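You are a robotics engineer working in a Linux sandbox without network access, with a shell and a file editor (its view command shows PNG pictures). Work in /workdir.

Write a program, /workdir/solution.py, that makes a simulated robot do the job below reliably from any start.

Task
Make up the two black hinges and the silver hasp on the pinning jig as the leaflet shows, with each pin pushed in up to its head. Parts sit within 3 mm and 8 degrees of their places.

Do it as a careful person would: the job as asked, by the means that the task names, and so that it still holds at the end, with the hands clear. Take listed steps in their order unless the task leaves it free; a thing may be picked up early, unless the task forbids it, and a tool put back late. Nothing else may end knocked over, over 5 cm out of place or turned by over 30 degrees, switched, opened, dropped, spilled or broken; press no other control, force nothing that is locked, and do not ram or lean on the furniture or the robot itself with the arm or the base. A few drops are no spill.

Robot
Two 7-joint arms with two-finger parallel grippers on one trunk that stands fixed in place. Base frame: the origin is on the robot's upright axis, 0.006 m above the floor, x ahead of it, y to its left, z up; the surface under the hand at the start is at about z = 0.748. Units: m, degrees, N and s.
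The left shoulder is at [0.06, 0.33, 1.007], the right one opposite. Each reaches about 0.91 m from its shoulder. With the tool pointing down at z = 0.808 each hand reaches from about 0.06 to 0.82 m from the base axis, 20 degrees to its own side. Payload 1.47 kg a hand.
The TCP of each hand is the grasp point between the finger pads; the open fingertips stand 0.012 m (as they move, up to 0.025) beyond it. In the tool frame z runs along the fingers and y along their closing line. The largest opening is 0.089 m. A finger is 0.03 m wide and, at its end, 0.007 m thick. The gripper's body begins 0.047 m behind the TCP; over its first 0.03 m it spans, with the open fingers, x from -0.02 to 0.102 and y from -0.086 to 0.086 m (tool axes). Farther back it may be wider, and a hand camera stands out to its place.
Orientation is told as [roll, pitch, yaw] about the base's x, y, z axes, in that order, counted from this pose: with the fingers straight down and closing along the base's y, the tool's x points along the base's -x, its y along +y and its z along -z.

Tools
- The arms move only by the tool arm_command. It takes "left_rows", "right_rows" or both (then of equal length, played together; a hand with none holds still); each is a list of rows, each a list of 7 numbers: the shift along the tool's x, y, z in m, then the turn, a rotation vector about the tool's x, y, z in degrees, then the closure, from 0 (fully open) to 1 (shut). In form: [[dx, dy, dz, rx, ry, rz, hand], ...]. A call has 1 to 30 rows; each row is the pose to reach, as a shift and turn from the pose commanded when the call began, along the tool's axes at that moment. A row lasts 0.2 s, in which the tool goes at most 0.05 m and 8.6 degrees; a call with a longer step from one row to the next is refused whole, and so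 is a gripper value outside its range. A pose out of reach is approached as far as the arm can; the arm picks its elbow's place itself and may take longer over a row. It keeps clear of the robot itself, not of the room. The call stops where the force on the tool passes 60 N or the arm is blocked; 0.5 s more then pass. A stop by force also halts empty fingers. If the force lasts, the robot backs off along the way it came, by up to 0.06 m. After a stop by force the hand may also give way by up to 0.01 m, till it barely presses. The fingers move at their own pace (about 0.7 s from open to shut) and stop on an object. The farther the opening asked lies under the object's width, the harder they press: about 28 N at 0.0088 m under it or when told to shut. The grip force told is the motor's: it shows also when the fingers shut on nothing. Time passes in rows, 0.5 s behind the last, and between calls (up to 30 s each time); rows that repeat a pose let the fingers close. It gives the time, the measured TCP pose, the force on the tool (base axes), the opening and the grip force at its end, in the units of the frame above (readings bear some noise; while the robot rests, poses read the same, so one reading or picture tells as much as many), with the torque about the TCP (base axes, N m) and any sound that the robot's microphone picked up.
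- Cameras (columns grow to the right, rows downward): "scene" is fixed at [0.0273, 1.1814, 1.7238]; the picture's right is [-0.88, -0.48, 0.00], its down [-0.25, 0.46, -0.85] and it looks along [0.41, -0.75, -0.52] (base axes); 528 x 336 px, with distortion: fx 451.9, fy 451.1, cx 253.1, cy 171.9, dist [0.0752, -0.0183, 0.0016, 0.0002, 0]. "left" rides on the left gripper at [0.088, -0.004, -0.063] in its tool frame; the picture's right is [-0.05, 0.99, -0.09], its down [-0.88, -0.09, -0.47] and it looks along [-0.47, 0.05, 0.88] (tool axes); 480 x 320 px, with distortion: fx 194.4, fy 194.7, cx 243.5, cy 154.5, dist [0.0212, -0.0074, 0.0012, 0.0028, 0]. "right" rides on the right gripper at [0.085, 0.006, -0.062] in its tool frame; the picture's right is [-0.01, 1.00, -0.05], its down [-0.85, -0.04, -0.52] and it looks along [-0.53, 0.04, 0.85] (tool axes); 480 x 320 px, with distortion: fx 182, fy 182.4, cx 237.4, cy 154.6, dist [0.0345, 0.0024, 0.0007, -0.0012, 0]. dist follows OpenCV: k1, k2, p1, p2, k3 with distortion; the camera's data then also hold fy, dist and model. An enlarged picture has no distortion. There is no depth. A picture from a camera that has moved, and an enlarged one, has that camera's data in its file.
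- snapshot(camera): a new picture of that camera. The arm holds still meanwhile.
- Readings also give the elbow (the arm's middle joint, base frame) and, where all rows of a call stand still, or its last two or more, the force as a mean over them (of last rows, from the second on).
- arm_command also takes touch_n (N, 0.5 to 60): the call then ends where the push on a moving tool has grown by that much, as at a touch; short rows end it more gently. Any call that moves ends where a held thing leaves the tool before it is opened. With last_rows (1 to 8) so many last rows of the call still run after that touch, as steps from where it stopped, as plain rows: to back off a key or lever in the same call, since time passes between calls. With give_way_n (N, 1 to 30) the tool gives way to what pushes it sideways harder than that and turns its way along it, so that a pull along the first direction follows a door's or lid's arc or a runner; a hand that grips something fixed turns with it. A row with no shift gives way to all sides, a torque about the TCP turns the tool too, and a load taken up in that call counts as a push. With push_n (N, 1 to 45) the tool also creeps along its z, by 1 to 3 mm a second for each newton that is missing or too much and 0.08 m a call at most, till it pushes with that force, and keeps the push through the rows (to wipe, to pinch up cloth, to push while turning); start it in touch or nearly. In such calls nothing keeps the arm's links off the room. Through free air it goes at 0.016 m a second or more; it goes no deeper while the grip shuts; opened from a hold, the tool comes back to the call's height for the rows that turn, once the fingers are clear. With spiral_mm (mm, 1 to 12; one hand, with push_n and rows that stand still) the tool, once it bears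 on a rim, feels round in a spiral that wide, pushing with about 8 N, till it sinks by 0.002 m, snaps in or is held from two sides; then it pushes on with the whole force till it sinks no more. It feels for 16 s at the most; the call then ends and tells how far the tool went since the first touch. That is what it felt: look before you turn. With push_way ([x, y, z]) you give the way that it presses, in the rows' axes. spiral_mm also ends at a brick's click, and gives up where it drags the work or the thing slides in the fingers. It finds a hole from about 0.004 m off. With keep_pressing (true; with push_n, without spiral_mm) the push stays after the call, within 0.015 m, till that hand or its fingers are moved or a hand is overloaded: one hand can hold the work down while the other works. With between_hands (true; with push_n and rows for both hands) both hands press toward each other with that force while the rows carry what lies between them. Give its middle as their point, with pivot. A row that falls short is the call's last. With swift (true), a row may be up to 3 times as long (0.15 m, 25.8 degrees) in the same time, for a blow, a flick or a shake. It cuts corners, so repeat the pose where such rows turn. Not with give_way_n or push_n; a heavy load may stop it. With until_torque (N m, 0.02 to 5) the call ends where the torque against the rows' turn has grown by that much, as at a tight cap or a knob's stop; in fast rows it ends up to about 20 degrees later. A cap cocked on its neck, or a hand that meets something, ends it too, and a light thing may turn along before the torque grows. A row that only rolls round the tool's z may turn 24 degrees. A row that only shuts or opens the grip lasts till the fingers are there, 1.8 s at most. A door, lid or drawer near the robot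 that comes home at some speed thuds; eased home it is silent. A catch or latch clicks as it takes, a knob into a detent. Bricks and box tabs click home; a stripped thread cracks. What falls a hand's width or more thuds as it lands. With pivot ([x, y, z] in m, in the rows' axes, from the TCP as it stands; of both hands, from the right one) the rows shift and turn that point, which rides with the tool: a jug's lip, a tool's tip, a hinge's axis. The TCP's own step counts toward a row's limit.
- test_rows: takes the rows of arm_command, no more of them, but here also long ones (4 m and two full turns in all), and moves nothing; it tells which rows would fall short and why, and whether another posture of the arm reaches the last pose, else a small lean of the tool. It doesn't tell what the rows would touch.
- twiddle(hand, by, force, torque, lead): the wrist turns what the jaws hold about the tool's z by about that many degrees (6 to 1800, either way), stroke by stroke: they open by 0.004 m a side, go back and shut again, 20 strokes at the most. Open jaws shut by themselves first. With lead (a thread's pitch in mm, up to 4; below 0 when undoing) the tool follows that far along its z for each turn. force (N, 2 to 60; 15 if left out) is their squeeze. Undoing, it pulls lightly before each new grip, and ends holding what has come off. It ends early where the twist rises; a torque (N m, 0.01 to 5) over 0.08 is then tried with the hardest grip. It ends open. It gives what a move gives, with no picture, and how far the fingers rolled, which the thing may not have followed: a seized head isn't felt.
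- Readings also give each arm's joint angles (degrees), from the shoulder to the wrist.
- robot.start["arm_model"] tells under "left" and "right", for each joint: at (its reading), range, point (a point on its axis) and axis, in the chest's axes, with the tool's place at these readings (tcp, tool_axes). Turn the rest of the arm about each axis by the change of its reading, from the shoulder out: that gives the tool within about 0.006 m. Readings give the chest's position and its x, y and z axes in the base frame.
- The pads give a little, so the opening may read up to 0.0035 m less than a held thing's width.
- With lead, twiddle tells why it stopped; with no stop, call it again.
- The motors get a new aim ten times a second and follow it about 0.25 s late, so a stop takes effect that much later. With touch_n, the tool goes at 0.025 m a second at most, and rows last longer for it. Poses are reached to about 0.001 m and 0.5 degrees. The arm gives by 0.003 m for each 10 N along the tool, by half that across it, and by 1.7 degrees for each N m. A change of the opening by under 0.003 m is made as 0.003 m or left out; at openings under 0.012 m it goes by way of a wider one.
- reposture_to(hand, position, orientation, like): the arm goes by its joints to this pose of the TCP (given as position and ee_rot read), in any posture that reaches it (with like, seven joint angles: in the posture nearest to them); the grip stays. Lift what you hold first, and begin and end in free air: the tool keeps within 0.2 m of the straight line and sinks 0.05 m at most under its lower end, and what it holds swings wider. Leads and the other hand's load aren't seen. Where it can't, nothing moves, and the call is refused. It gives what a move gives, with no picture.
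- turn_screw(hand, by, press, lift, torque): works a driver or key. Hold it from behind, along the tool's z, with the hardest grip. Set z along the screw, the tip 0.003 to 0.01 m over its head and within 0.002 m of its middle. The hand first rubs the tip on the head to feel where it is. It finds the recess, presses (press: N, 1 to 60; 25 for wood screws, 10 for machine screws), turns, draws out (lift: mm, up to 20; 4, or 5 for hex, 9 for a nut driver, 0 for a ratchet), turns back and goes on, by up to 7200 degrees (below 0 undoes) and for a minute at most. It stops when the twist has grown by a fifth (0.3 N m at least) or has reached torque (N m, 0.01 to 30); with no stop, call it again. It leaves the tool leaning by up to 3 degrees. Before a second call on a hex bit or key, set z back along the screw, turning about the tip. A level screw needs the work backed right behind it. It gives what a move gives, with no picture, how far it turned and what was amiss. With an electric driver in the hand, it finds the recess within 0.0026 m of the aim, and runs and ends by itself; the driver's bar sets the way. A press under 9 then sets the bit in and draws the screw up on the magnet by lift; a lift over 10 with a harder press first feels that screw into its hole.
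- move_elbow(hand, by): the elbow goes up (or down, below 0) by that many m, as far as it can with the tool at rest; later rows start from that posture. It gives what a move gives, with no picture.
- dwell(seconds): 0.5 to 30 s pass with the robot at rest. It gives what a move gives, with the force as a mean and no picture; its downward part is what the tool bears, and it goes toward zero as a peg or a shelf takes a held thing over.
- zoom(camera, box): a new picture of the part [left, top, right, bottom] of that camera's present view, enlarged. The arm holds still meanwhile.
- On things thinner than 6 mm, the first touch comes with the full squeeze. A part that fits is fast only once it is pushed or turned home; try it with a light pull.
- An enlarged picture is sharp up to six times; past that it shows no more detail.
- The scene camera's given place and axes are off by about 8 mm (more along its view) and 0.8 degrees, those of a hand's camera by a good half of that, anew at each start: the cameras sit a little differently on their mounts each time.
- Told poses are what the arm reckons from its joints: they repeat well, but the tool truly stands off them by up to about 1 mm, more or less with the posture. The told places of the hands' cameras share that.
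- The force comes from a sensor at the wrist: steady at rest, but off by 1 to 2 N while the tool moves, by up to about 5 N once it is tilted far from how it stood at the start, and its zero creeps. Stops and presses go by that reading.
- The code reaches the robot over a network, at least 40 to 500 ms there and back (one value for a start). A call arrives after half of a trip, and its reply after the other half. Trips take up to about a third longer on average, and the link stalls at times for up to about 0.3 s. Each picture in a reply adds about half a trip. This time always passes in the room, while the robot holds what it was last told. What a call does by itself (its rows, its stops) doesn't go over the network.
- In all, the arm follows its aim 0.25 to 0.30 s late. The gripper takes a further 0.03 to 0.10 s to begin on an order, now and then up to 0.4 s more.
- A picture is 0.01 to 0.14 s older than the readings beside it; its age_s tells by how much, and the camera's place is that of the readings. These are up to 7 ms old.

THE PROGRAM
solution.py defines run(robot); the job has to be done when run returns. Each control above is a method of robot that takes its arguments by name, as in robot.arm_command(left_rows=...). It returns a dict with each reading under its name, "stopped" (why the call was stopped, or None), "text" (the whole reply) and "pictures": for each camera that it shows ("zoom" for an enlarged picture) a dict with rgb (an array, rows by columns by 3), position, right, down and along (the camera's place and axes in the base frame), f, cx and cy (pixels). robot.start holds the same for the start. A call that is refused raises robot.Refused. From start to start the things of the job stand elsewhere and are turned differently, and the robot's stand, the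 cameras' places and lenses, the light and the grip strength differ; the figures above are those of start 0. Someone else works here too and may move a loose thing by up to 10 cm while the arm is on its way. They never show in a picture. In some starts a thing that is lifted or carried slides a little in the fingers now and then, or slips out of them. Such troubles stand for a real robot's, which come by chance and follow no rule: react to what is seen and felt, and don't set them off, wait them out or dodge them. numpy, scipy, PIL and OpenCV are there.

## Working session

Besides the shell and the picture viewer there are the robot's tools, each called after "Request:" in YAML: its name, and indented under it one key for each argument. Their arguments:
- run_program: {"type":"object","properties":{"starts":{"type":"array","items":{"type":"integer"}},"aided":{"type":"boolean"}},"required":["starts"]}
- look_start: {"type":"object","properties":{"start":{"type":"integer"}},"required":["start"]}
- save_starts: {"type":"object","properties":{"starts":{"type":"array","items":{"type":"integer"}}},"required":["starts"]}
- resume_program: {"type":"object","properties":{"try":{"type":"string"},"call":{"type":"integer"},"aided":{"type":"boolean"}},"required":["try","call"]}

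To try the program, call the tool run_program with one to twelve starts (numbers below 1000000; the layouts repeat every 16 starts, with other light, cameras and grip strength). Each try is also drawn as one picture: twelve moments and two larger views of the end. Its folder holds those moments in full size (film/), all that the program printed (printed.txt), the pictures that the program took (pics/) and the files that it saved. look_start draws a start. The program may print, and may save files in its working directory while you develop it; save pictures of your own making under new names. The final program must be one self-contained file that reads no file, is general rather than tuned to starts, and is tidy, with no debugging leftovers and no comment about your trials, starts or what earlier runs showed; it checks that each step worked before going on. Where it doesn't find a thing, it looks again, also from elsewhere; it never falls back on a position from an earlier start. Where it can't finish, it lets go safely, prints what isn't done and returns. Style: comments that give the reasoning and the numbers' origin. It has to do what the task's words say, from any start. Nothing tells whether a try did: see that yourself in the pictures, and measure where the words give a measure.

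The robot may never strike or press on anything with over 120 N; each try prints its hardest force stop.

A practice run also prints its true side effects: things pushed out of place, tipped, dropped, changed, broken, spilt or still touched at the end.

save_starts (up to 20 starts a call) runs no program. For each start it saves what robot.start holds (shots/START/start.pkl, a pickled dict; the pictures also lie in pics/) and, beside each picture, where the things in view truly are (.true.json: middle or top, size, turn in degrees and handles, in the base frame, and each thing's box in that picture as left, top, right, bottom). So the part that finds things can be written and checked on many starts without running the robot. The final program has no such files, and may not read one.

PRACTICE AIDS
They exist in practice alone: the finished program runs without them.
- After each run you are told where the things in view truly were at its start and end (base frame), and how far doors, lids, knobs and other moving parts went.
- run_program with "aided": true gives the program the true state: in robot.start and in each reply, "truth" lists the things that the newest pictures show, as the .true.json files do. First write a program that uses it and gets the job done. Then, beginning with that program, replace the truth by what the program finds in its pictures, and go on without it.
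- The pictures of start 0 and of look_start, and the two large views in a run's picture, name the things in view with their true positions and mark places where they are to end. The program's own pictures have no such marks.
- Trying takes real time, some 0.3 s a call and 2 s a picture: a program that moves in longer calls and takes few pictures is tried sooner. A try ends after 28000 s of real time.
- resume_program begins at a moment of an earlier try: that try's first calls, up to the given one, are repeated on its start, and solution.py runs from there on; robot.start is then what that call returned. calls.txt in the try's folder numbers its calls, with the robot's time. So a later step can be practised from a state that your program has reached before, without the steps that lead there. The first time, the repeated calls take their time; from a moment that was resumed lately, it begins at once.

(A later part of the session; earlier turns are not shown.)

```bash
cd /workdir && sed -n 520,800p src/p6_job.py; cat src/dev_run.py src/dbg.py
```

```text
            side = self.other(arm).photograph(around(region, 22))
            pictures.append(self.register(side, [*hiding, pictures[0].fingers], reach=8.0))
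        return pictures

    def see_load(self, arm, goal, watched):
        """Where the held part is against the jig."""
        body = arm.load.moved(arm.pose)
        pictures = self.jig_pictures(arm, np.vstack([body.corners, goal.corners]), [body], watched)
        body, fingers = arm.load.moved(pictures[0].tool), [pictures[0].fingers]
        if watched:
            seen = fit(fit(body, pictures, fingers, tilt=8.0, reach=12.0), pictures, fingers,
                       tilt=8.0)
        else:
            seen = refit(body, pictures)
        if seen.support < 0.8:
            slid = find_slid(body, pictures)
            log('  SLID?', _b(seen), _b(slid))
            seen = slid if slid.support > seen.support + 0.1 else seen
        log('  held', _b(seen), 'slid', body.local(seen.middle) - body.shape.middle, turn_between(body.pose, seen.pose) @ body.pose[:3, :3], arm.opening)
        if seen.support < 0.55:
            raise Trouble(f"the {body.shape.name} has shifted in the fingers")
        arm.load = unrolled(seen).moved(inverse(pictures[0].tool))
        return unrolled(seen)

    def line_up(self, arm, target, goal, watched=False):
        """Brings the held part to the target. Tells where it is then, in the tool's frame."""
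        for _ in range(4):
            seen = self.see_load(arm, goal, watched)
            held = seen.moved(inverse(arm.pose))
            pose = target.pose @ inverse(held.pose)
            lean = np.degrees(np.arcsin(pose[:3, 2] @ self.ahead))
            if not LEANS[0] - 10 < lean < LEANS[-1] + 12 or arm.slack(pose) < -5:
                raise Trouble(f"the {goal.shape.name} has turned too far in the fingers")
            arm.settle(pose)
            if np.linalg.norm(seen.corners - target.corners, axis=1).max() < 3.0:
                break
        return held

    def seat(self, arm, goal):
        """Lowers a leaf over its pegs, or the staple into its pocket. The arm isn't as exact as
        the pocket and the strap's slot are tight, so where the part stops short it is moved round
        in a small circle under a light push."""
        rim = {STRAP: LOOP_TOP - POCKET_DEPTH, STAPLE: POCKET_DEPTH}.get(goal.shape, PEG_HEIGHT)
        above = goal.moved(shift((rim * self.size + 4) * Z))
        self.travel(arm, shift(8 * Z) @ above.pose @ inverse(arm.load.pose))
        held = self.line_up(arm, above, goal)

        def height():
            return held.moved(arm.pose).pose[2, 3] - goal.pose[2, 3]

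        for radius in (0.8, 1.3, 1.8, 2.4):
            arm.feel(-(height() + 3.0) * Z, pace=1.2)
            log('   seat', goal.local(held.moved(arm.pose).pose[:3, 3]), arm.force)
            if height() < 1.2 or not arm.holds:
                break
            arm.play([shift(apply(turn(angle * Z), radius * X) - 0.7 * Z) @ arm.aim
                      for angle in range(0, 400, 30)] + [arm.aim])
        if height() > 5.0:
            raise Trouble(f"the {goal.shape.name} doesn't go down into its place")
        self.lost.append(goal)
        self.let_go(arm)
        arm.back_off(-35 * self.ahead, ROW_MM)

    def check(self, arm, goals):
        """Looks whether these parts sit in their places, and ticks their steps off or back on."""
        picture = arm.photograph(around(np.vstack([goal.corners for goal in goals]), 18))
        self.register(picture, [goal for goal in goals if goal not in self.done])
        for goal in goals:
            body = refit(goal, [picture], {*self.done, *goals} - {goal})
            log('  placed', _b(body), goal.local(body.pose[:3, 3]), turn_between(goal.pose, body.pose))
            # A little within the task's 3 mm and 8 degrees.
            self.tick(goal, body.support > 0.55 and norm(body.middle - goal.middle) < 2.2
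                      and norm(turn_between(body.pose, goal.pose)) < 6.0)

    def tick(self, goal, in_place):
        if goal in self.done and not in_place:
            self.done.remove(goal)
            self.lost.append(goal)
        elif goal not in self.done and in_place:
            self.done.append(goal)
            self.lost = [body for body in self.lost if body.shape is not goal.shape]

    def start_pin(self, arm, goal):
        """Sets the pin into the first knuckle. Its friction builds up over the first 9 mm and may
        be more than the pads can pass on, so they push only until they slide."""
        lead = 5.0
        ready = goal.moved(shift(-(PIN_LENGTH * self.size + lead) * self.ahead))
        self.travel(arm, shift(8 * Z - 3 * self.ahead) @ ready.pose @ inverse(arm.load.pose))
        watched = self.watch(arm, goal)
        for _ in range(3):
            start = ready.pose @ inverse(self.line_up(arm, ready, goal, watched).pose)
            depth, most = -lead, 0.0
            for gone, push in arm.pushing(start, self.ahead):
                if push < most - 4.0:
                    break
                depth, most = gone - lead, max(most, push)
                if depth > 14.0 * self.size or push > (9.0 if depth < 1.9 else 30.0):
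                    break
            arm.relax()
            if depth > 3.0 or not arm.holds:
                self.lost.append(ready.moved(shift(-20 * Z)))   # where it would fall
                self.let_go(arm)
                return
            arm.go(start, pace=3.0)   # it has met the knuckle's face
        raise Trouble("the pin doesn't go into the knuckle")

    def see_pin(self, arm, goal, watched):
        """The pin as it sticks in the joint. It is loose in the bore, and droops by up to 20
        degrees while only its tip is in."""
        length, leaves = PIN_LENGTH * self.size, self.leaves_of(goal)
        region = np.vstack([goal.corners, goal.corners - (length - 8) * self.ahead])
        pictures = self.jig_pictures(arm, region, [goal], watched)
        hiding = [*leaves, pictures[0].fingers]
        shifts = combined([np.eye(4)], np.outer(spread(2.5, 0.5), self.ahead),
                          np.outer(spread(2.0, 0.5), goal.pose[:3, 0]))
        free = dict(height=1.0, tilt=5.0) if watched else dict(height=0.0)
        found = []
        for gap, droop in itertools.product(np.arange(0.0, length, 4.0), (0.0, 7.0, 14.0, 21.0)):
            if not droop or (watched and gap > length - 20):
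                pin = goal.moved(turn(droop * goal.pose[:3, 0], goal.pose[:3, 3])
                                 @ shift(-gap * self.ahead))
                pin = best_of(pin, pictures[0], shifts, 1.0, hiding)
                found.append(fit(pin, pictures, hiding, yaw=2.0, reach=7.0, **free))
        # Of a pin that is nearly home little is seen, and so little may match by chance.
        pin = max(found, key=lambda pin: pin.support + 0.1 * norm(pin.middle - goal.middle) / length)
        log('  gap %.2f' % ((goal.middle - pin.middle) @ self.ahead), _b(pin))
        return pin

    def push_home(self, pin, goal, limit):
        """Pushes on the end of the pin's head with the tip of a shut finger, which can't slip, and
        lifts the head level as soon as it bears. The hand is as upright as its reach allows, so
        that the other finger's tip stays above the rests. Tells the arm."""
        end, home = (body.at([0.0, -HEAD_LENGTH, 0.3]) for body in (pin, goal))
        gap, plans = (home - end) @ self.ahead, []
        for arm, lean, side in itertools.product(self.arms, range(10, 41, 5), (-1, 1)):
            pose = (shift(end - 4 * self.ahead) @ turn(lean * goal.pose[:3, 0])
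                    @ hand_pose(bearing(self.ahead) + 90 * side, 0.0)
                    @ shift([0, -side * FINGER_THICKNESS, -fingertip_reach(0.0)]))
            # The arm gives by 0.7 mm for each N, so it has to aim that far beyond.
            ease = self.ease(arm, shift((gap + 4 + 0.7 * limit) * self.ahead) @ pose, rise=30.0)
            plans.append((ease - 2 * lean if ease > 3 else ease - 100, arm, pose))
        _, arm, start = max(plans, key=lambda plan: plan[0])
        log('  PUSH', arm.name, lean_and_heading(start))
        self.travel(arm, shift(20 * Z) @ start, opening=0.0)
        if not arm.feel(-20 * Z, pace=2.5):
            arm.settle(start)
        above = arm.place[2] - start[2, 3] + 0.5 * bool(arm.stopped)
        if above > 3.5:
            raise Trouble("something lies behind the pin's head")
        for gone, push in arm.pushing(shift(above * Z) @ start, self.ahead,
                                      home - end - gap * self.ahead - above * Z):
            if push > limit or gone > gap + 8:
                break
        arm.relax()
        arm.back_off(-5 * self.ahead)
        return arm

    def finish_pin(self, arm, goal):
        """Pushes a started pin in up to its head, harder each time that a look shows a gap."""
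        far_out = True
        for limit in (30.0, 38.0, 46.0, 52.0, None):
            pin = self.see_pin(arm, goal, far_out and self.watch(arm, goal))
            gap = (goal.middle - pin.middle) @ self.ahead
            if not far_out and (pin.support < 0.7 or gap > 0.6 * PIN_LENGTH * self.size):
                pin = self.see_pin(arm, goal, self.watch(arm, goal))
                gap = (goal.middle - pin.middle) @ self.ahead
            if pin.support < 0.6 or gap < 0.8:
                self.tick(goal, pin.support >= 0.6)
                return
            if limit:
                arm, far_out = self.look_down(goal, self.push_home(pin, goal, limit)), False
        raise Trouble("the pin doesn't go in up to its head")

    def look_down(self, goal, arm=None):
        """Takes a hand, this one if it can, to where it sees the goal's place. Tells the arm."""
        point = goal.pose[:3, 3] - 10 * self.ahead
        view = self.view(point, 150.0, arm and [arm])
        _, arm, pose = view if view[0] > 0 else self.view(point, 150.0)
        self.travel(arm, pose, opening=20.0)
        return arm

    # --- The steps ---

    def inspect(self, arm, goal):
        """Sees whether the step is done, and whether the joint's other parts still sit."""
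        if goal.shape is PIN:
            self.finish_pin(arm, goal)
            arm = min(self.arms, key=lambda arm: norm(arm.place - goal.middle))
        goals = [leaf for leaf in self.leaves_of(goal) if leaf in self.done or leaf is goal]
        self.check(arm, goals or [goal])

    def clear_way(self, goal):
        """Moves parts out of a pin's lane, but for one pin: that one will be used."""
        bodies = [body for body in self.loose if body.support > 0.75 and self.in_way(body, goal)]
        pins = [body for body in bodies if body.shape is PIN]
        for body in bodies:
            later = [other for other in self.to_do if other.shape is body.shape]
            if later and body not in pins[:1]:
                log('  CLEAR', _b(body))
                self.stage(body, later[-1])

    def free_hands(self):
        """After trouble: lays down what a hand still holds, and notes where one has lost a part."""
        for arm in self.arms:
            if arm.load and arm.holds:
                goal = next(goal for goal in self.to_do if goal.shape is arm.load.shape)
                grip = grip_on(arm.load, LEANS[0])
                lying = self.best_spot(arm, grip, goal)[1]
                if lying is None:
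                    raise Trouble("there is no bare spot on the table")
                self.forget(self.put_down(arm, lying.pose @ grip))
            elif arm.load:
                body = arm.load.moved(arm.pose)
                self.lost.append(body.moved(shift((self.table + 15 - body.middle[2]) * Z)))
                self.let_go(arm)

    def step(self):
        """Does the first step that is still to be done."""
        goal = self.to_do[0]
        log('STEP', self.goals.index(goal), goal.shape.name, _save(self))
        self.free_hands()
        if any(body.shape is goal.shape and goal.covers(body.middle, 45.0) for body in self.lost):
            self.inspect(self.look_down(goal), goal)   # it may have got there after all
            if self.to_do[:1] != [goal]:
                return
        self.clear_way(goal)
        arm = self.fetch(goal)
        (self.start_pin if goal.shape is PIN else self.seat)(arm, goal)
        self.inspect(arm, goal)
        if goal not in self.done:
            raise Trouble(f"the {goal.shape.name} doesn't sit in its place")

    def work(self):
        """Goes through the steps, trying again after trouble. Tells why it gave up, if it did."""
        most = -1
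        while not self.goals or self.to_do:
            try:
                self.step() if self.goals else self.prepare()
                why = "parts keep leaving their places"
            except (Trouble, self.robot.Refused) as trouble:
                why = str(trouble)
                log('TROUBLE', why)
            progress = len(self.done) if self.goals else -1
            self.troubles, most = 0 if progress > most else self.troubles + 1, max(most, progress)
            if self.troubles >= MOST_TROUBLES:
                return why
        return None


def run(robot):
    robot = _Spy(robot)
    try:
        if '_RESUME' in globals():
            job = _STATE['job'] = _restore(robot, _RESUME); _STATE['calls'] = _CALLS
        else:
            job = _STATE['job'] = Job(robot)
        if '_experiment' in globals(): _experiment(job)
        else:
            log('RESULT', job.work())
            for arm in job.arms:
                job.park(arm)
        log('DONE')
    except Exception:
        log(traceback.format_exc())
    dump()
# ---- development hooks (not part of the final program) ----
import pickle, sys, time, traceback
np.set_printoptions(suppress=True, linewidth=200, precision=2)
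_LOG = open('log.txt', 'w'); _SHOTS = []; _STATE = dict(calls=0, truth=None, data=None, t=0)
def log(*a):
    if len(a) == 1 and not a[0]: return
    print(f"[{_STATE['calls']} {_STATE['t']:.0f}s]", *a, file=_LOG); _LOG.flush()
class _Spy:
    def __init__(s, robot): s._r = robot; s.start = robot.start; s.Refused = robot.Refused
    def __getattr__(s, name):
        f = getattr(s._r, name)
        def call(**kw):
            r = f(**kw); _STATE['calls'] += 1; _STATE['t'] = r.get('t', _STATE['t']); _STATE['reply'] = r
            if name in ('zoom', 'snapshot'): _STATE['truth'] = r.get('truth'); _STATE['data'] = list(r['pictures'].values())[0]
            elif 'chest axes' in r['text']:
                extra = [l for l in r['text'].split('chest axes')[1].split('\n')[1:] if l and 'changed by as much' not in l and 'so far' not in l]
                if extra: log('   TEXT', ' | '.join(extra)[:300])
            _watch(r)
            return r
        return call
_photo = Arm.photograph
def _photograph(self, points, tag=None):
    pic = _photo(self, points); pic.index = len(_SHOTS)
    _SHOTS.append(dict(_STATE['data'], tag=tag or sys._getframe(1).f_code.co_name, hand=self.name, tool=self.pose, mount=self.mount, opening=self.opening, q=self.joints, truth=_STATE['truth'], call=_STATE['calls'], fits=[]))
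    return pic
Arm.photograph = _photograph
def dump(): pickle.dump(_SHOTS, open('shots.pkl', 'wb'))
_NAMES = {OUTER: 'outer hinge leaf', INNER: 'inner hinge leaf', HASP: 'outer hasp leaf', STRAP: 'slotted hasp strap', STAPLE: 'trunk staple', PIN: 'long hinge pin'}
def _b(b):
    s = '%s %s yaw %.1f tilt %.1f sup %.2f' % (b.shape.name, b.middle.round(1), bearing(b.pose[:3, 0]), norm(swing(Z, b.pose[:3, 2])), b.support)
    T = [t for t in _STATE['truth'] or [] if t['name'] == _NAMES.get(b.shape)]
    if T:
        t = min(T, key=lambda t: norm(1000 * np.array(t['centre']) - b.middle))
        if norm(1000 * np.array(t['centre']) - b.middle) < 30: s += ' | err %s yaw %s tilt %s' % ((b.middle - 1000 * np.array(t['centre'])).round(1), t.get('yaw'), t.get('tilt'))
    return s
_fit = fit
def fit(body, pictures, others=(), **kw):
    b = _fit(body, pictures, others, **kw)
    for p in pictures:
        if hasattr(p, 'index') and _SHOTS[p.index]['tag'] != 'survey':
            _SHOTS[p.index]['fits'].append((b.shape.name + (str(len(b.shape.pieces)) if b.shape.name == 'jig' else ''), b.pose, b.size, b.support, [(o.shape.name, o.pose, o.size) for o in others], p.camera))
    return b

def _watch(r):
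    job = _STATE.get('job')
    if not job or job.jig is None or 'left_elbow' not in r: return
    for arm in job.arms:
        u = job.outward(arm, 1000 * np.array(r[arm.name + '_elbow'])) - max(job.span[arm], job.outward(arm, arm.shoulder))
        if u > max(15, _STATE.get(arm.name, 0) + 3): _STATE[arm.name] = u; log('   ELBOW', arm.name, '%.0f' % u, r[arm.name + '_joint angles'])
        if arm.load and r.get('truth'):
            a = Arm.__new__(Arm); a.name = arm.name; a.read(r); b = arm.load.moved(a.pose)
            T = [t for t in r['truth'] if t['name'] == _NAMES[b.shape]]
            if not T: continue
            t = min(T, key=lambda t: norm(1000 * np.array(t['centre']) - b.middle)); p = apply(inverse(a.pose), 1000 * np.array(t['centre']))
            last = _STATE.get('inhand'); _STATE['inhand'] = p
            if last is not None and norm(p - last) > 2.2: log('   SLID', b.shape.name, (a.pose[:3, :3] @ (p - last)) @ b.pose[:3, :3], 'tilt', t['tilt'], 'dyaw %.0f' % wrap(t['yaw'] - bearing(b.pose[:3, 0])), 'h %.0f' % (b.middle[2] - job.table), 'open', round(a.opening, 1))
    if not any(arm.load for arm in job.arms): _STATE['inhand'] = None


import io, base64, zlib
_SH = {s.name: s for s in [*_NAMES, JIG]}; _SAVED = {}
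def _save(job):
    class P(pickle.Pickler):
        def persistent_id(s, o):
            if isinstance(o, Shape): return o.name
            if isinstance(o, _Spy): return 'robot'
            if isinstance(o, type) and o.__name__ in ('Job', 'Arm', 'Body'): return 'class ' + o.__name__
            if isinstance(o, np.ndarray) and o.size > 100000: return 'rgb'
    f = io.BytesIO(); P(f).dump(job); _SAVED[_STATE['calls']] = base64.b64encode(zlib.compress(f.getvalue())).decode()
    pickle.dump(_SAVED, open('states.pkl', 'wb'))
def _restore(robot, text):
    class U(pickle.Unpickler):
        def persistent_load(s, i): return robot if i == 'robot' else np.zeros((320, 480, 3)) if i == 'rgb' else globals()[i[6:]] if i.startswith('class ') else _SH[i]
    return U(io.BytesIO(zlib.decompress(base64.b64decode(text)))).load()
```

```bash
cd /workdir && cat src/p5_arm.py src/p1_geo.py
```

```text
# ---------------------------------------------------------------------------------------------
# The arms.
# ---------------------------------------------------------------------------------------------

# From the arm's model: the wrist lies 247 mm behind the TCP and 76 mm beside the tool's axis,
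# and can be 649 mm from the shoulder at the most.
WRIST_BACK, WRIST_ASIDE, ARM_LENGTH = 247.0, 76.0, 649.0
ROW_MM, ROW_DEGREES, MOST_ROWS = 40.0, 8.0, 30   # a little under the limits of arm_command
TOUCH = 2.5                                      # N; the reading is off by up to 2 N in motion


class Trouble(Exception):
    """A step didn't work; it may be tried again."""


def hand_pose(heading, lean, place=(0.0, 0.0, 0.0)):
    """The tool with its camera towards the heading and its fingers leaning that way."""
    return shift(place) @ turn(heading * Z) @ turn(180 * X) @ turn(lean * Y)


def lean_and_heading(pose):
    lean = swing(-Z, pose[:3, 2])
    return lean, bearing((turn(-lean) @ pose)[:3, 0])


def angles_of(pose):
    """Roll, pitch and yaw as the robot tells them."""
    return Rotation.from_matrix((pose @ turn(180 * Y))[:3, :3]).as_euler("xyz", degrees=True)


class Arm:
    def __init__(self, robot, name):
        self.robot, self.name, self.side = robot, name, 1 if name == "left" else -1
        start = robot.start
        self.shoulder = 1000 * np.add(start["chest position"], start["arm_model"][name]["point"][0])
        self.read(start)
        self.aim, self.asked = self.pose, self.opening   # what the arm and fingers were last told
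        self.load, self.width = None, 0.0                # the body held, in the tool's frame
        self.lens = start["pictures"][name]
        camera = shift(1000 * np.asarray(self.lens["position"]))
        axes = np.column_stack([self.lens[key] for key in ("right", "down", "along")])
        camera[:3, :3] = Rotation.from_matrix(axes).as_matrix()
        self.mount = inverse(self.pose) @ camera

    def read(self, reply):
        def reading(what):
            return np.asarray(reply[f"{self.name}_{what}"], float)

        rotvec = Rotation.from_euler("xyz", reading("ee_rot"), degrees=True).as_rotvec(degrees=True)
        self.pose = shift(1000 * reading("position")) @ turn(rotvec) @ turn(180 * Y)
        self.force, self.joints = reading("force"), reading("joint angles")
        self.opening, self.elbow = 1000 * float(reading("width")), 1000 * reading("elbow")
        self.stopped = reply["stopped"]

    @property
    def place(self):
        return self.pose[:3, 3]

    @property
    def holds(self):
        return self.opening > 0.35 * self.width   # a pin's shank is 0.42 of its head

    def slack(self, pose):
        """How easily the pose is reached: the least of the arm's spare length, its distance from
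        being folded up, and twice the last joint's spare degrees. Below 0 it isn't."""
        axis = pose[:3, 2]
        out = pose[:3, 3] - WRIST_BACK * axis - self.shoulder
        aside = unit(out - (out @ axis) * axis)
        stretch = norm(out - WRIST_ASIDE * aside)
        roll = norm(swing(aside, pose[:3, 0]))
        return min(ARM_LENGTH - 8 - stretch, stretch - 170, 2 * (165 - roll))

    def play(self, poses, opening=None, **options):
        """Goes through the poses, one to a row. Tells why it was stopped, if it was."""
        if opening is not None:
            self.asked = opening
        closure = float(np.clip(1 - self.asked / FULL_OPENING, 0, 1))
        for first in range(0, len(poses), MOST_ROWS):
            steps = [inverse(self.aim) @ pose for pose in poses[first:first + MOST_ROWS]]
            rows = [[*(step[:3, 3] / 1000).tolist(), *turn_between(np.eye(4), step).tolist(),
                     closure] for step in steps]
            self.read(self.robot.arm_command(**{f"{self.name}_rows": rows}, **options))
            self.aim = poses[first + len(steps) - 1]
            give = 4.0 + 0.8 * norm(self.force)   # more than the arm bends under this force
            if self.stopped or norm(self.place - self.aim[:3, 3]) > give:
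                self.aim = self.pose
            if self.stopped:
                break
        return self.stopped

    def path(self, goals, pace=ROW_MM):
        """Straight ways through the goals. The heading goes round on the side that the last
        joint allows: the camera never points back at the shoulder."""
        poses, start = [], self.aim
        lean, heading = lean_and_heading(start)
        free = bearing(self.place - self.shoulder) + self.side * self.joints[6]
        heading = free + wrap(heading - free)
        for goal in goals:
            new_lean, new_heading = lean_and_heading(goal)
            swivel = wrap(new_heading - heading)
            if abs(swivel) > 20:
                outward = bearing(goal[:3, 3] - self.shoulder)
                swivel = outward + wrap(new_heading - outward) - heading
            way = goal[:3, 3] - start[:3, 3]
            degrees = abs(swivel) + norm(new_lean - lean)
            count = max(1, int(np.ceil(max(norm(way) / pace, degrees / ROW_DEGREES))))
            for part in np.arange(1, count + 1) / count:
                poses.append(shift(start[:3, 3] + part * way)
                             @ turn(lean + part * (new_lean - lean))
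                             @ hand_pose(heading + part * swivel, 0.0))
            start, lean, heading = goal, new_lean, heading + swivel
        return poses

    def go(self, *goals, opening=None, pace=ROW_MM):
        """Moves through free air."""
        stopped = self.play(self.path(goals, pace) + [goals[-1]], opening)
        if stopped:
            raise Trouble(f"the {self.name} arm was stopped: {stopped}")
        if norm(self.place - goals[-1][:3, 3]) > 8 or norm(turn_between(self.pose, goals[-1])) > 4:
            raise Trouble(f"the {self.name} arm fell short")

    def set_opening(self, opening):
        self.play([self.aim] * 2, opening)

    def settle(self, goal):
        """Goes to a pose as exactly as the arm can, which is to about half a millimetre. After a
        stop, the pose that the rows count from isn't known that well: a larger miss lies there."""
        for _ in range(4):
            self.go(goal, pace=10.0)
            miss, twist = self.place - goal[:3, 3], turn_between(goal, self.pose)
            if norm(miss) < 0.65 and norm(twist) < 0.35:
                break
            self.aim = shift(0.6 * miss) @ turn(0.6 * twist, goal[:3, 3]) @ goal

    def rest_at(self, goal):
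        """Goes down to the goal, or till it bears on something there. The arm moves in steps of a
        millimetre, so it aims lower until it is told that it is there."""
        rest = self.force[2]
        for lower in np.arange(0.0, 1.3, 0.3):
            self.play([shift(-lower * Z) @ goal] * 3)
            if self.place[2] < goal[2, 3] + 0.2 or self.force[2] > rest + 1.0:
                break

    def feel(self, way, force=TOUCH, pace=1.0):
        """Moves by the way, a pace to a row, until something pushes back. Tells if it did."""
        count = max(2, int(np.ceil(norm(way) / pace)))
        poses = [shift(way * (i + 1) / count) @ self.aim for i in range(count)]
        return bool(self.play(poses, touch_n=float(force)))

    def pushing(self, start, way, offset=(0.0, 0.0, 0.0)):
        """Pushes from the start along a level way, and yields distance and force step by step.

        The outstretched arm bends downwards by about 0.3 mm for each N of such a push, so each
        step also aims back at the line. Once in touch, the line moves over by the offset, and it
        gives a little to what pushes it sideways. A step of 1 mm adds about 1.5 N; with a part
        in the fingers they are kept small, since a jerk would break the grip.
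        """
        rest, step, moved, given = self.force, 2.0, np.zeros(3), np.zeros(3)
        gone, push = (self.place - start[:3, 3]) @ way, 0.0
        for _ in range(90):
            on_line = shift(gone * way + moved + given) @ start
            change = (shift(step * way + 0.8 * (on_line[:3, 3] - self.place))
                      @ turn(0.5 * turn_between(self.pose, on_line), self.aim[:3, 3]))
            if self.play([change @ self.aim] * 2):
                return
            gone, before = (self.place - start[:3, 3]) @ way, push
            push = (rest - self.force) @ way
            log('   push %.1f %.1f N' % (gone, push), self.place - start[:3, 3] - gone * way, self.force - rest + push * way, self.opening)
            yield gone, push
            if push > 1.5:
                moved += np.clip(offset - moved, -2.5, 2.5)
                given = np.clip(given + 0.1 * (self.force - rest + push * way), -1.5, 1.5)
                step = 0.8 if self.load else 2.5 if abs(push - before) < 1.0 else 1.5

    def relax(self):
        self.play([self.pose] * 2)

    def back_off(self, way, pace=8.0):
        self.go(shift(way) @ self.aim, pace=pace)

    def reposture(self, pose):
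        """Goes to a pose in free air with the elbow on top: the first joint points the arm at
        the wrist, and the third is untwisted."""
        outward = bearing(pose[:3, 3] - WRIST_BACK * pose[:3, 2] - self.shoulder)
        like = [-self.side * outward, self.joints[1], 0.0, *self.joints[3:]]
        if norm(turn_between(self.pose, pose)) > 10:   # and the wrist too
            roll = self.side * wrap(lean_and_heading(pose)[1] - outward)
            like[1:] = [0.0, 0.0, 115.0, 0.0, 50.0, roll]
        self.read(self.robot.reposture_to(hand=self.name, position=(pose[:3, 3] / 1000).tolist(),
                                          orientation=angles_of(pose).tolist(),
                                          like=[float(angle) for angle in like]))
        self.aim = self.pose

    def viewpoint(self, point, heading, lean, distance):
        """The pose from which the camera has the point a little above its picture's middle,
        where the fingers don't hide it."""
        pose = hand_pose(heading, lean)
        return shift(point - apply(pose @ self.mount, distance * unit(np.array([0, -0.2, 1])))) @ pose

    def photograph(self, points):
        """An enlarged picture that just holds the points."""
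        seen = apply(inverse(self.pose @ self.mount), points)
        pixels = self.lens["f"] * seen[:, :2] / np.maximum(seen[:, 2:], 10.0)
        whole = np.array(self.lens["rgb"].shape[1::-1], float)
        pixels = np.clip(pixels + [self.lens["cx"], self.lens["cy"]], 0, whole)
        half = whole / 2 * np.clip((np.ptp(pixels, axis=0) / whole).max(), 1 / 6, 1)
        middle = np.clip((pixels.min(0) + pixels.max(0)) / 2, half, whole - half)
        box = [int(round(v)) for v in (*(middle - half), *(middle + half))]
        data = self.robot.zoom(camera=self.name, box=box)["pictures"]["zoom"]
        return Picture(data, self.pose, self.mount, self.opening)


def around(points, margin):
    """The points, moved out by the margin to all four sides."""
    sides = margin * np.array([X, -X, Y, -Y])
    return (np.reshape(points, (-1, 1, 3)) + sides).reshape(-1, 3)


import itertools

import cv2
import numpy as np
from scipy.spatial.transform import Rotation

# ---------------------------------------------------------------------------------------------
# Geometry. Lengths are in mm, angles in degrees, poses are 4 x 4 matrices in the base frame.
# ---------------------------------------------------------------------------------------------

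X, Y, Z = np.eye(3)


def unit(v):
    return v / np.maximum(np.linalg.norm(v, axis=-1, keepdims=True), 1e-12)


def wrap(angle):
    return (angle + 180.0) % 360.0 - 180.0


def bearing(v):
    return np.degrees(np.arctan2(v[1], v[0]))


def shift(v):
    pose = np.eye(4)
    pose[:3, 3] = v
    return pose


def turn(rotvec, about=(0.0, 0.0, 0.0)):
    """The pose change that turns by a rotation vector about a point."""
    pose = np.eye(4)
    pose[:3, :3] = Rotation.from_rotvec(np.asarray(rotvec, float), degrees=True).as_matrix()
    pose[:3, 3] = about - pose[:3, :3] @ about
    return pose


def turn_between(a, b):
    """The rotation vector (base axes) that takes the axes of pose a to those of pose b."""
    return Rotation.from_matrix(b[:3, :3] @ a[:3, :3].T).as_rotvec(degrees=True)


def swing(a, b):
    """The shortest rotation vector that takes direction a to direction b."""
    axis = np.cross(a, b)
    return unit(axis) * np.degrees(np.arctan2(np.linalg.norm(axis), a @ b))


def apply(pose, points):
    return np.asarray(points, float) @ pose[:3, :3].T + pose[:3, 3]


def inverse(pose):
    return np.linalg.inv(pose)


def norm(v):
    return float(np.linalg.norm(v))


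def spread(reach, step):
    """Evenly spaced values from -reach to reach, with 0 among them."""
    count = int(np.ceil(reach / step))
    return np.linspace(-reach, reach, 2 * count + 1)
```

```bash
cd /workdir && grep -n -B22 -A14 TROUBLE runs/025_start28/log.txt | cut -c1-220; ls runs/025_start28 runs/025_start28/film
```

```text
170-[265 377s]    push 41.9 31.4 N [-0.27 -2.22  4.4 ] [-0.47 -3.83  3.4 ] 0.0
171-[270 384s]    at left [598.6  25.1 733. ] [ 27.9  40.2   0.6 117.8  -5.5  -8.1   3.1] [ 262.1  222.1 1197. ]
172-[271 384s]    jig [-0.8  -0.12 -0.38] [ 0.19  0.03 -0.13] sup 0.69
173-[271 384s]   gap -0.94 pin [689.4 -28.5 681.8] yaw -96.9 tilt 0.0 sup 1.00 | err [-0.6 -0.5 -0.2] yaw -95.0 tilt 90
174-[272 384s]    jig [-0.76  0.02 -0.31] [ 0.11  0.43 -0.15] sup 0.61
175-[272 384s]   placed outer hinge leaf [696.1 -12.6 681.8] yaw -95.2 tilt 0.0 sup 0.87 | err [-0.9  0.4 -0.2] yaw -95.0 tilt 0 [-0.07  0.8   0.06] [ 0.   -0.    1.76]
176-[272 384s]   placed inner hinge leaf [692.2 -43.7 681.8] yaw -98.8 tilt 0.0 sup 0.80 | err [-0.8  0.3 -0.2] yaw -99.0 tilt 0 [0.01 0.75 0.05] [-0.   -0.   -1.81]
177-[272 384s] STEP 4 outer hinge leaf None
178-[274 388s]    at left [480.4 -19.6 830.7] [ 34.   16.    4.4 136.6  -6.8  -2.7   3.5] [ 166.1  252.8 1274. ]
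179-[276 390s]    at left [434.7 -73.1 831.7] [ 58.4  16.5 -12.1 135.7  -9.1  -1.8  15.3] [ 138.9  223.1 1273.1]
180-[277 390s]   found outer hinge leaf [ 555.  -103.4  671.1] yaw -139.0 tilt 0.0 sup 0.72 | err [-0.  -0.4 -3.9] yaw -139.0 tilt 0
181-[277 390s]   found outer hinge leaf [ 555.  -103.4  671. ] yaw -139.1 tilt 0.8 sup 0.73 | err [-0.  -0.4 -4. ] yaw -139.0 tilt 0
182-[277 390s]   part outer hinge leaf [ 555.  -103.4  671. ] yaw -139.1 tilt 0.8 sup 0.73 | err [-0.  -0.4 -4. ] yaw -139.0 tilt 0
183-[277 390s]   carry 21.077404907006347 left (array([-22.7 , -20.42,   0.  ]), np.float64(-49.2322674554672))
184-[278 414s]    at left [ 531.7 -100.7  751.2] [ 33.3  40.3   7.1 113.8 -12.3  -4.2   0.8] [ 248.   199.  1196.9]
185-[279 414s]   look outer hinge leaf [ 554.5 -102.8  674.3] yaw -139.0 tilt 0.8 sup 0.96 | err [-0.5  0.2 -0.7] yaw -139.0 tilt 0
186-[281 416s]   look outer hinge leaf [ 554.8 -102.8  674. ] yaw -139.0 tilt 0.8 sup 0.94 | err [-0.2  0.2 -1. ] yaw -139.0 tilt 0
187-[285 422s]    grip miss [ 0.22 -0.28 -0.03] [ 0.  -0.2  0.1]
188-[286 423s]    gripped 10.0 9.829515218167971 [ 0.  -0.2 -0.1] 27.5
189-[290 429s]    at left [ 665.6 -124.3  725.6] [ 54.   65.1 -21.8  71.4   2.   21.9  39.2] [ 243.9  110.  1086. ]
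190-[291 429s]    jig [-0.3   0.25  0.51] [-0.06  0.15 -0.04] sup 0.76
191-[291 429s]   held outer hinge leaf [ 683.  -111.3  699. ] yaw -101.0 tilt 18.7 sup 0.98 | err [-0.   0.7 -0. ] yaw -101.0 tilt 19 slid [ 0.32 -0.57 -0.27] [ 15.82 -10.13  -2.19] 9.2
192:[291 429s] TROUBLE the outer hinge leaf has turned too far in the fingers
193-[291 429s] STEP 4 outer hinge leaf None
194-[294 436s]    at left [ 375.3 -199.3  704.8] [ 56.1  43.7   1.5 113.6 -10.9  -2.3   7.7] [ 192.9  130.1 1182.9]
195-[295 438s]    put down [0.23 0.67 8.2 ] [-0.1 -0.4 -0.4]
196-[296 440s]    SLID outer hinge leaf [-0.01 -1.02 -7.04] tilt 0 dyaw 0 h 11 open 20.1
197-[299 444s]    at left [ 348.7 -104.4  819.6] [ 50.6  14.5   3.3 141.7 -11.5  -6.3   7.6] [ 136.  232. 1278.]
198-[301 446s]    at left [ 289.5 -142.   820.6] [ 81.4  15.3 -17.8 141.   -7.9  -5.6  15.8] [  94.9  208.1 1276.2]
199-[302 446s]   found outer hinge leaf [ 394.8 -204.8  652.4] yaw -153.3 tilt 0.0 sup 0.95 | err [ 0.8  0.2 -1.6] yaw -153.0 tilt 0
200-[302 446s]   part outer hinge leaf [ 394.8 -204.8  652.4] yaw -153.3 tilt 0.0 sup 0.95 | err [ 0.8  0.2 -1.6] yaw -153.0 tilt 0
201-[302 446s]   carry 21.077404907048145 left (array([-26.79, -13.5 ,   0.  ]), np.float64(-63.25055108664332))
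202-[304 451s]    at left [ 372.9 -196.8  733.5] [ 53.6  39.6   3.1 118.7 -13.6  -8.    6.3] [ 193.1  145.  1198.9]
203-[305 451s]   look outer hinge leaf [ 394.5 -204.6  653.4] yaw -153.3 tilt 0.0 sup 0.90 | err [ 0.5  0.4 -0.6] yaw -153.0 tilt 0
204-[307 453s]   look outer hinge leaf [ 394.6 -204.4  653.3] yaw -153.3 tilt 0.0 sup 0.90 | err [ 0.6  0.6 -0.7] yaw -153.0 tilt 0
205-[311 459s]    grip miss [0.44 0.1  0.95] [-0.1 -0.2  2.2]
206-[312 460s]    gripped 10.0 9.829515218167971 [0.4 0.1 3.1] 27.7
runs/025_start28:
calls.txt
film
film.png
log.txt
pics
printed.txt
shots.pkl
solution.py
states.pkl

runs/025_start28/film:
00_0s.png
01_38s.png
02_62s.png
03_108s.png
04_154s.png
05_214s.png
06_270s.png
07_374s.png
08_541s.png
09_702s.png
10_780s.png
11_889s.png
```

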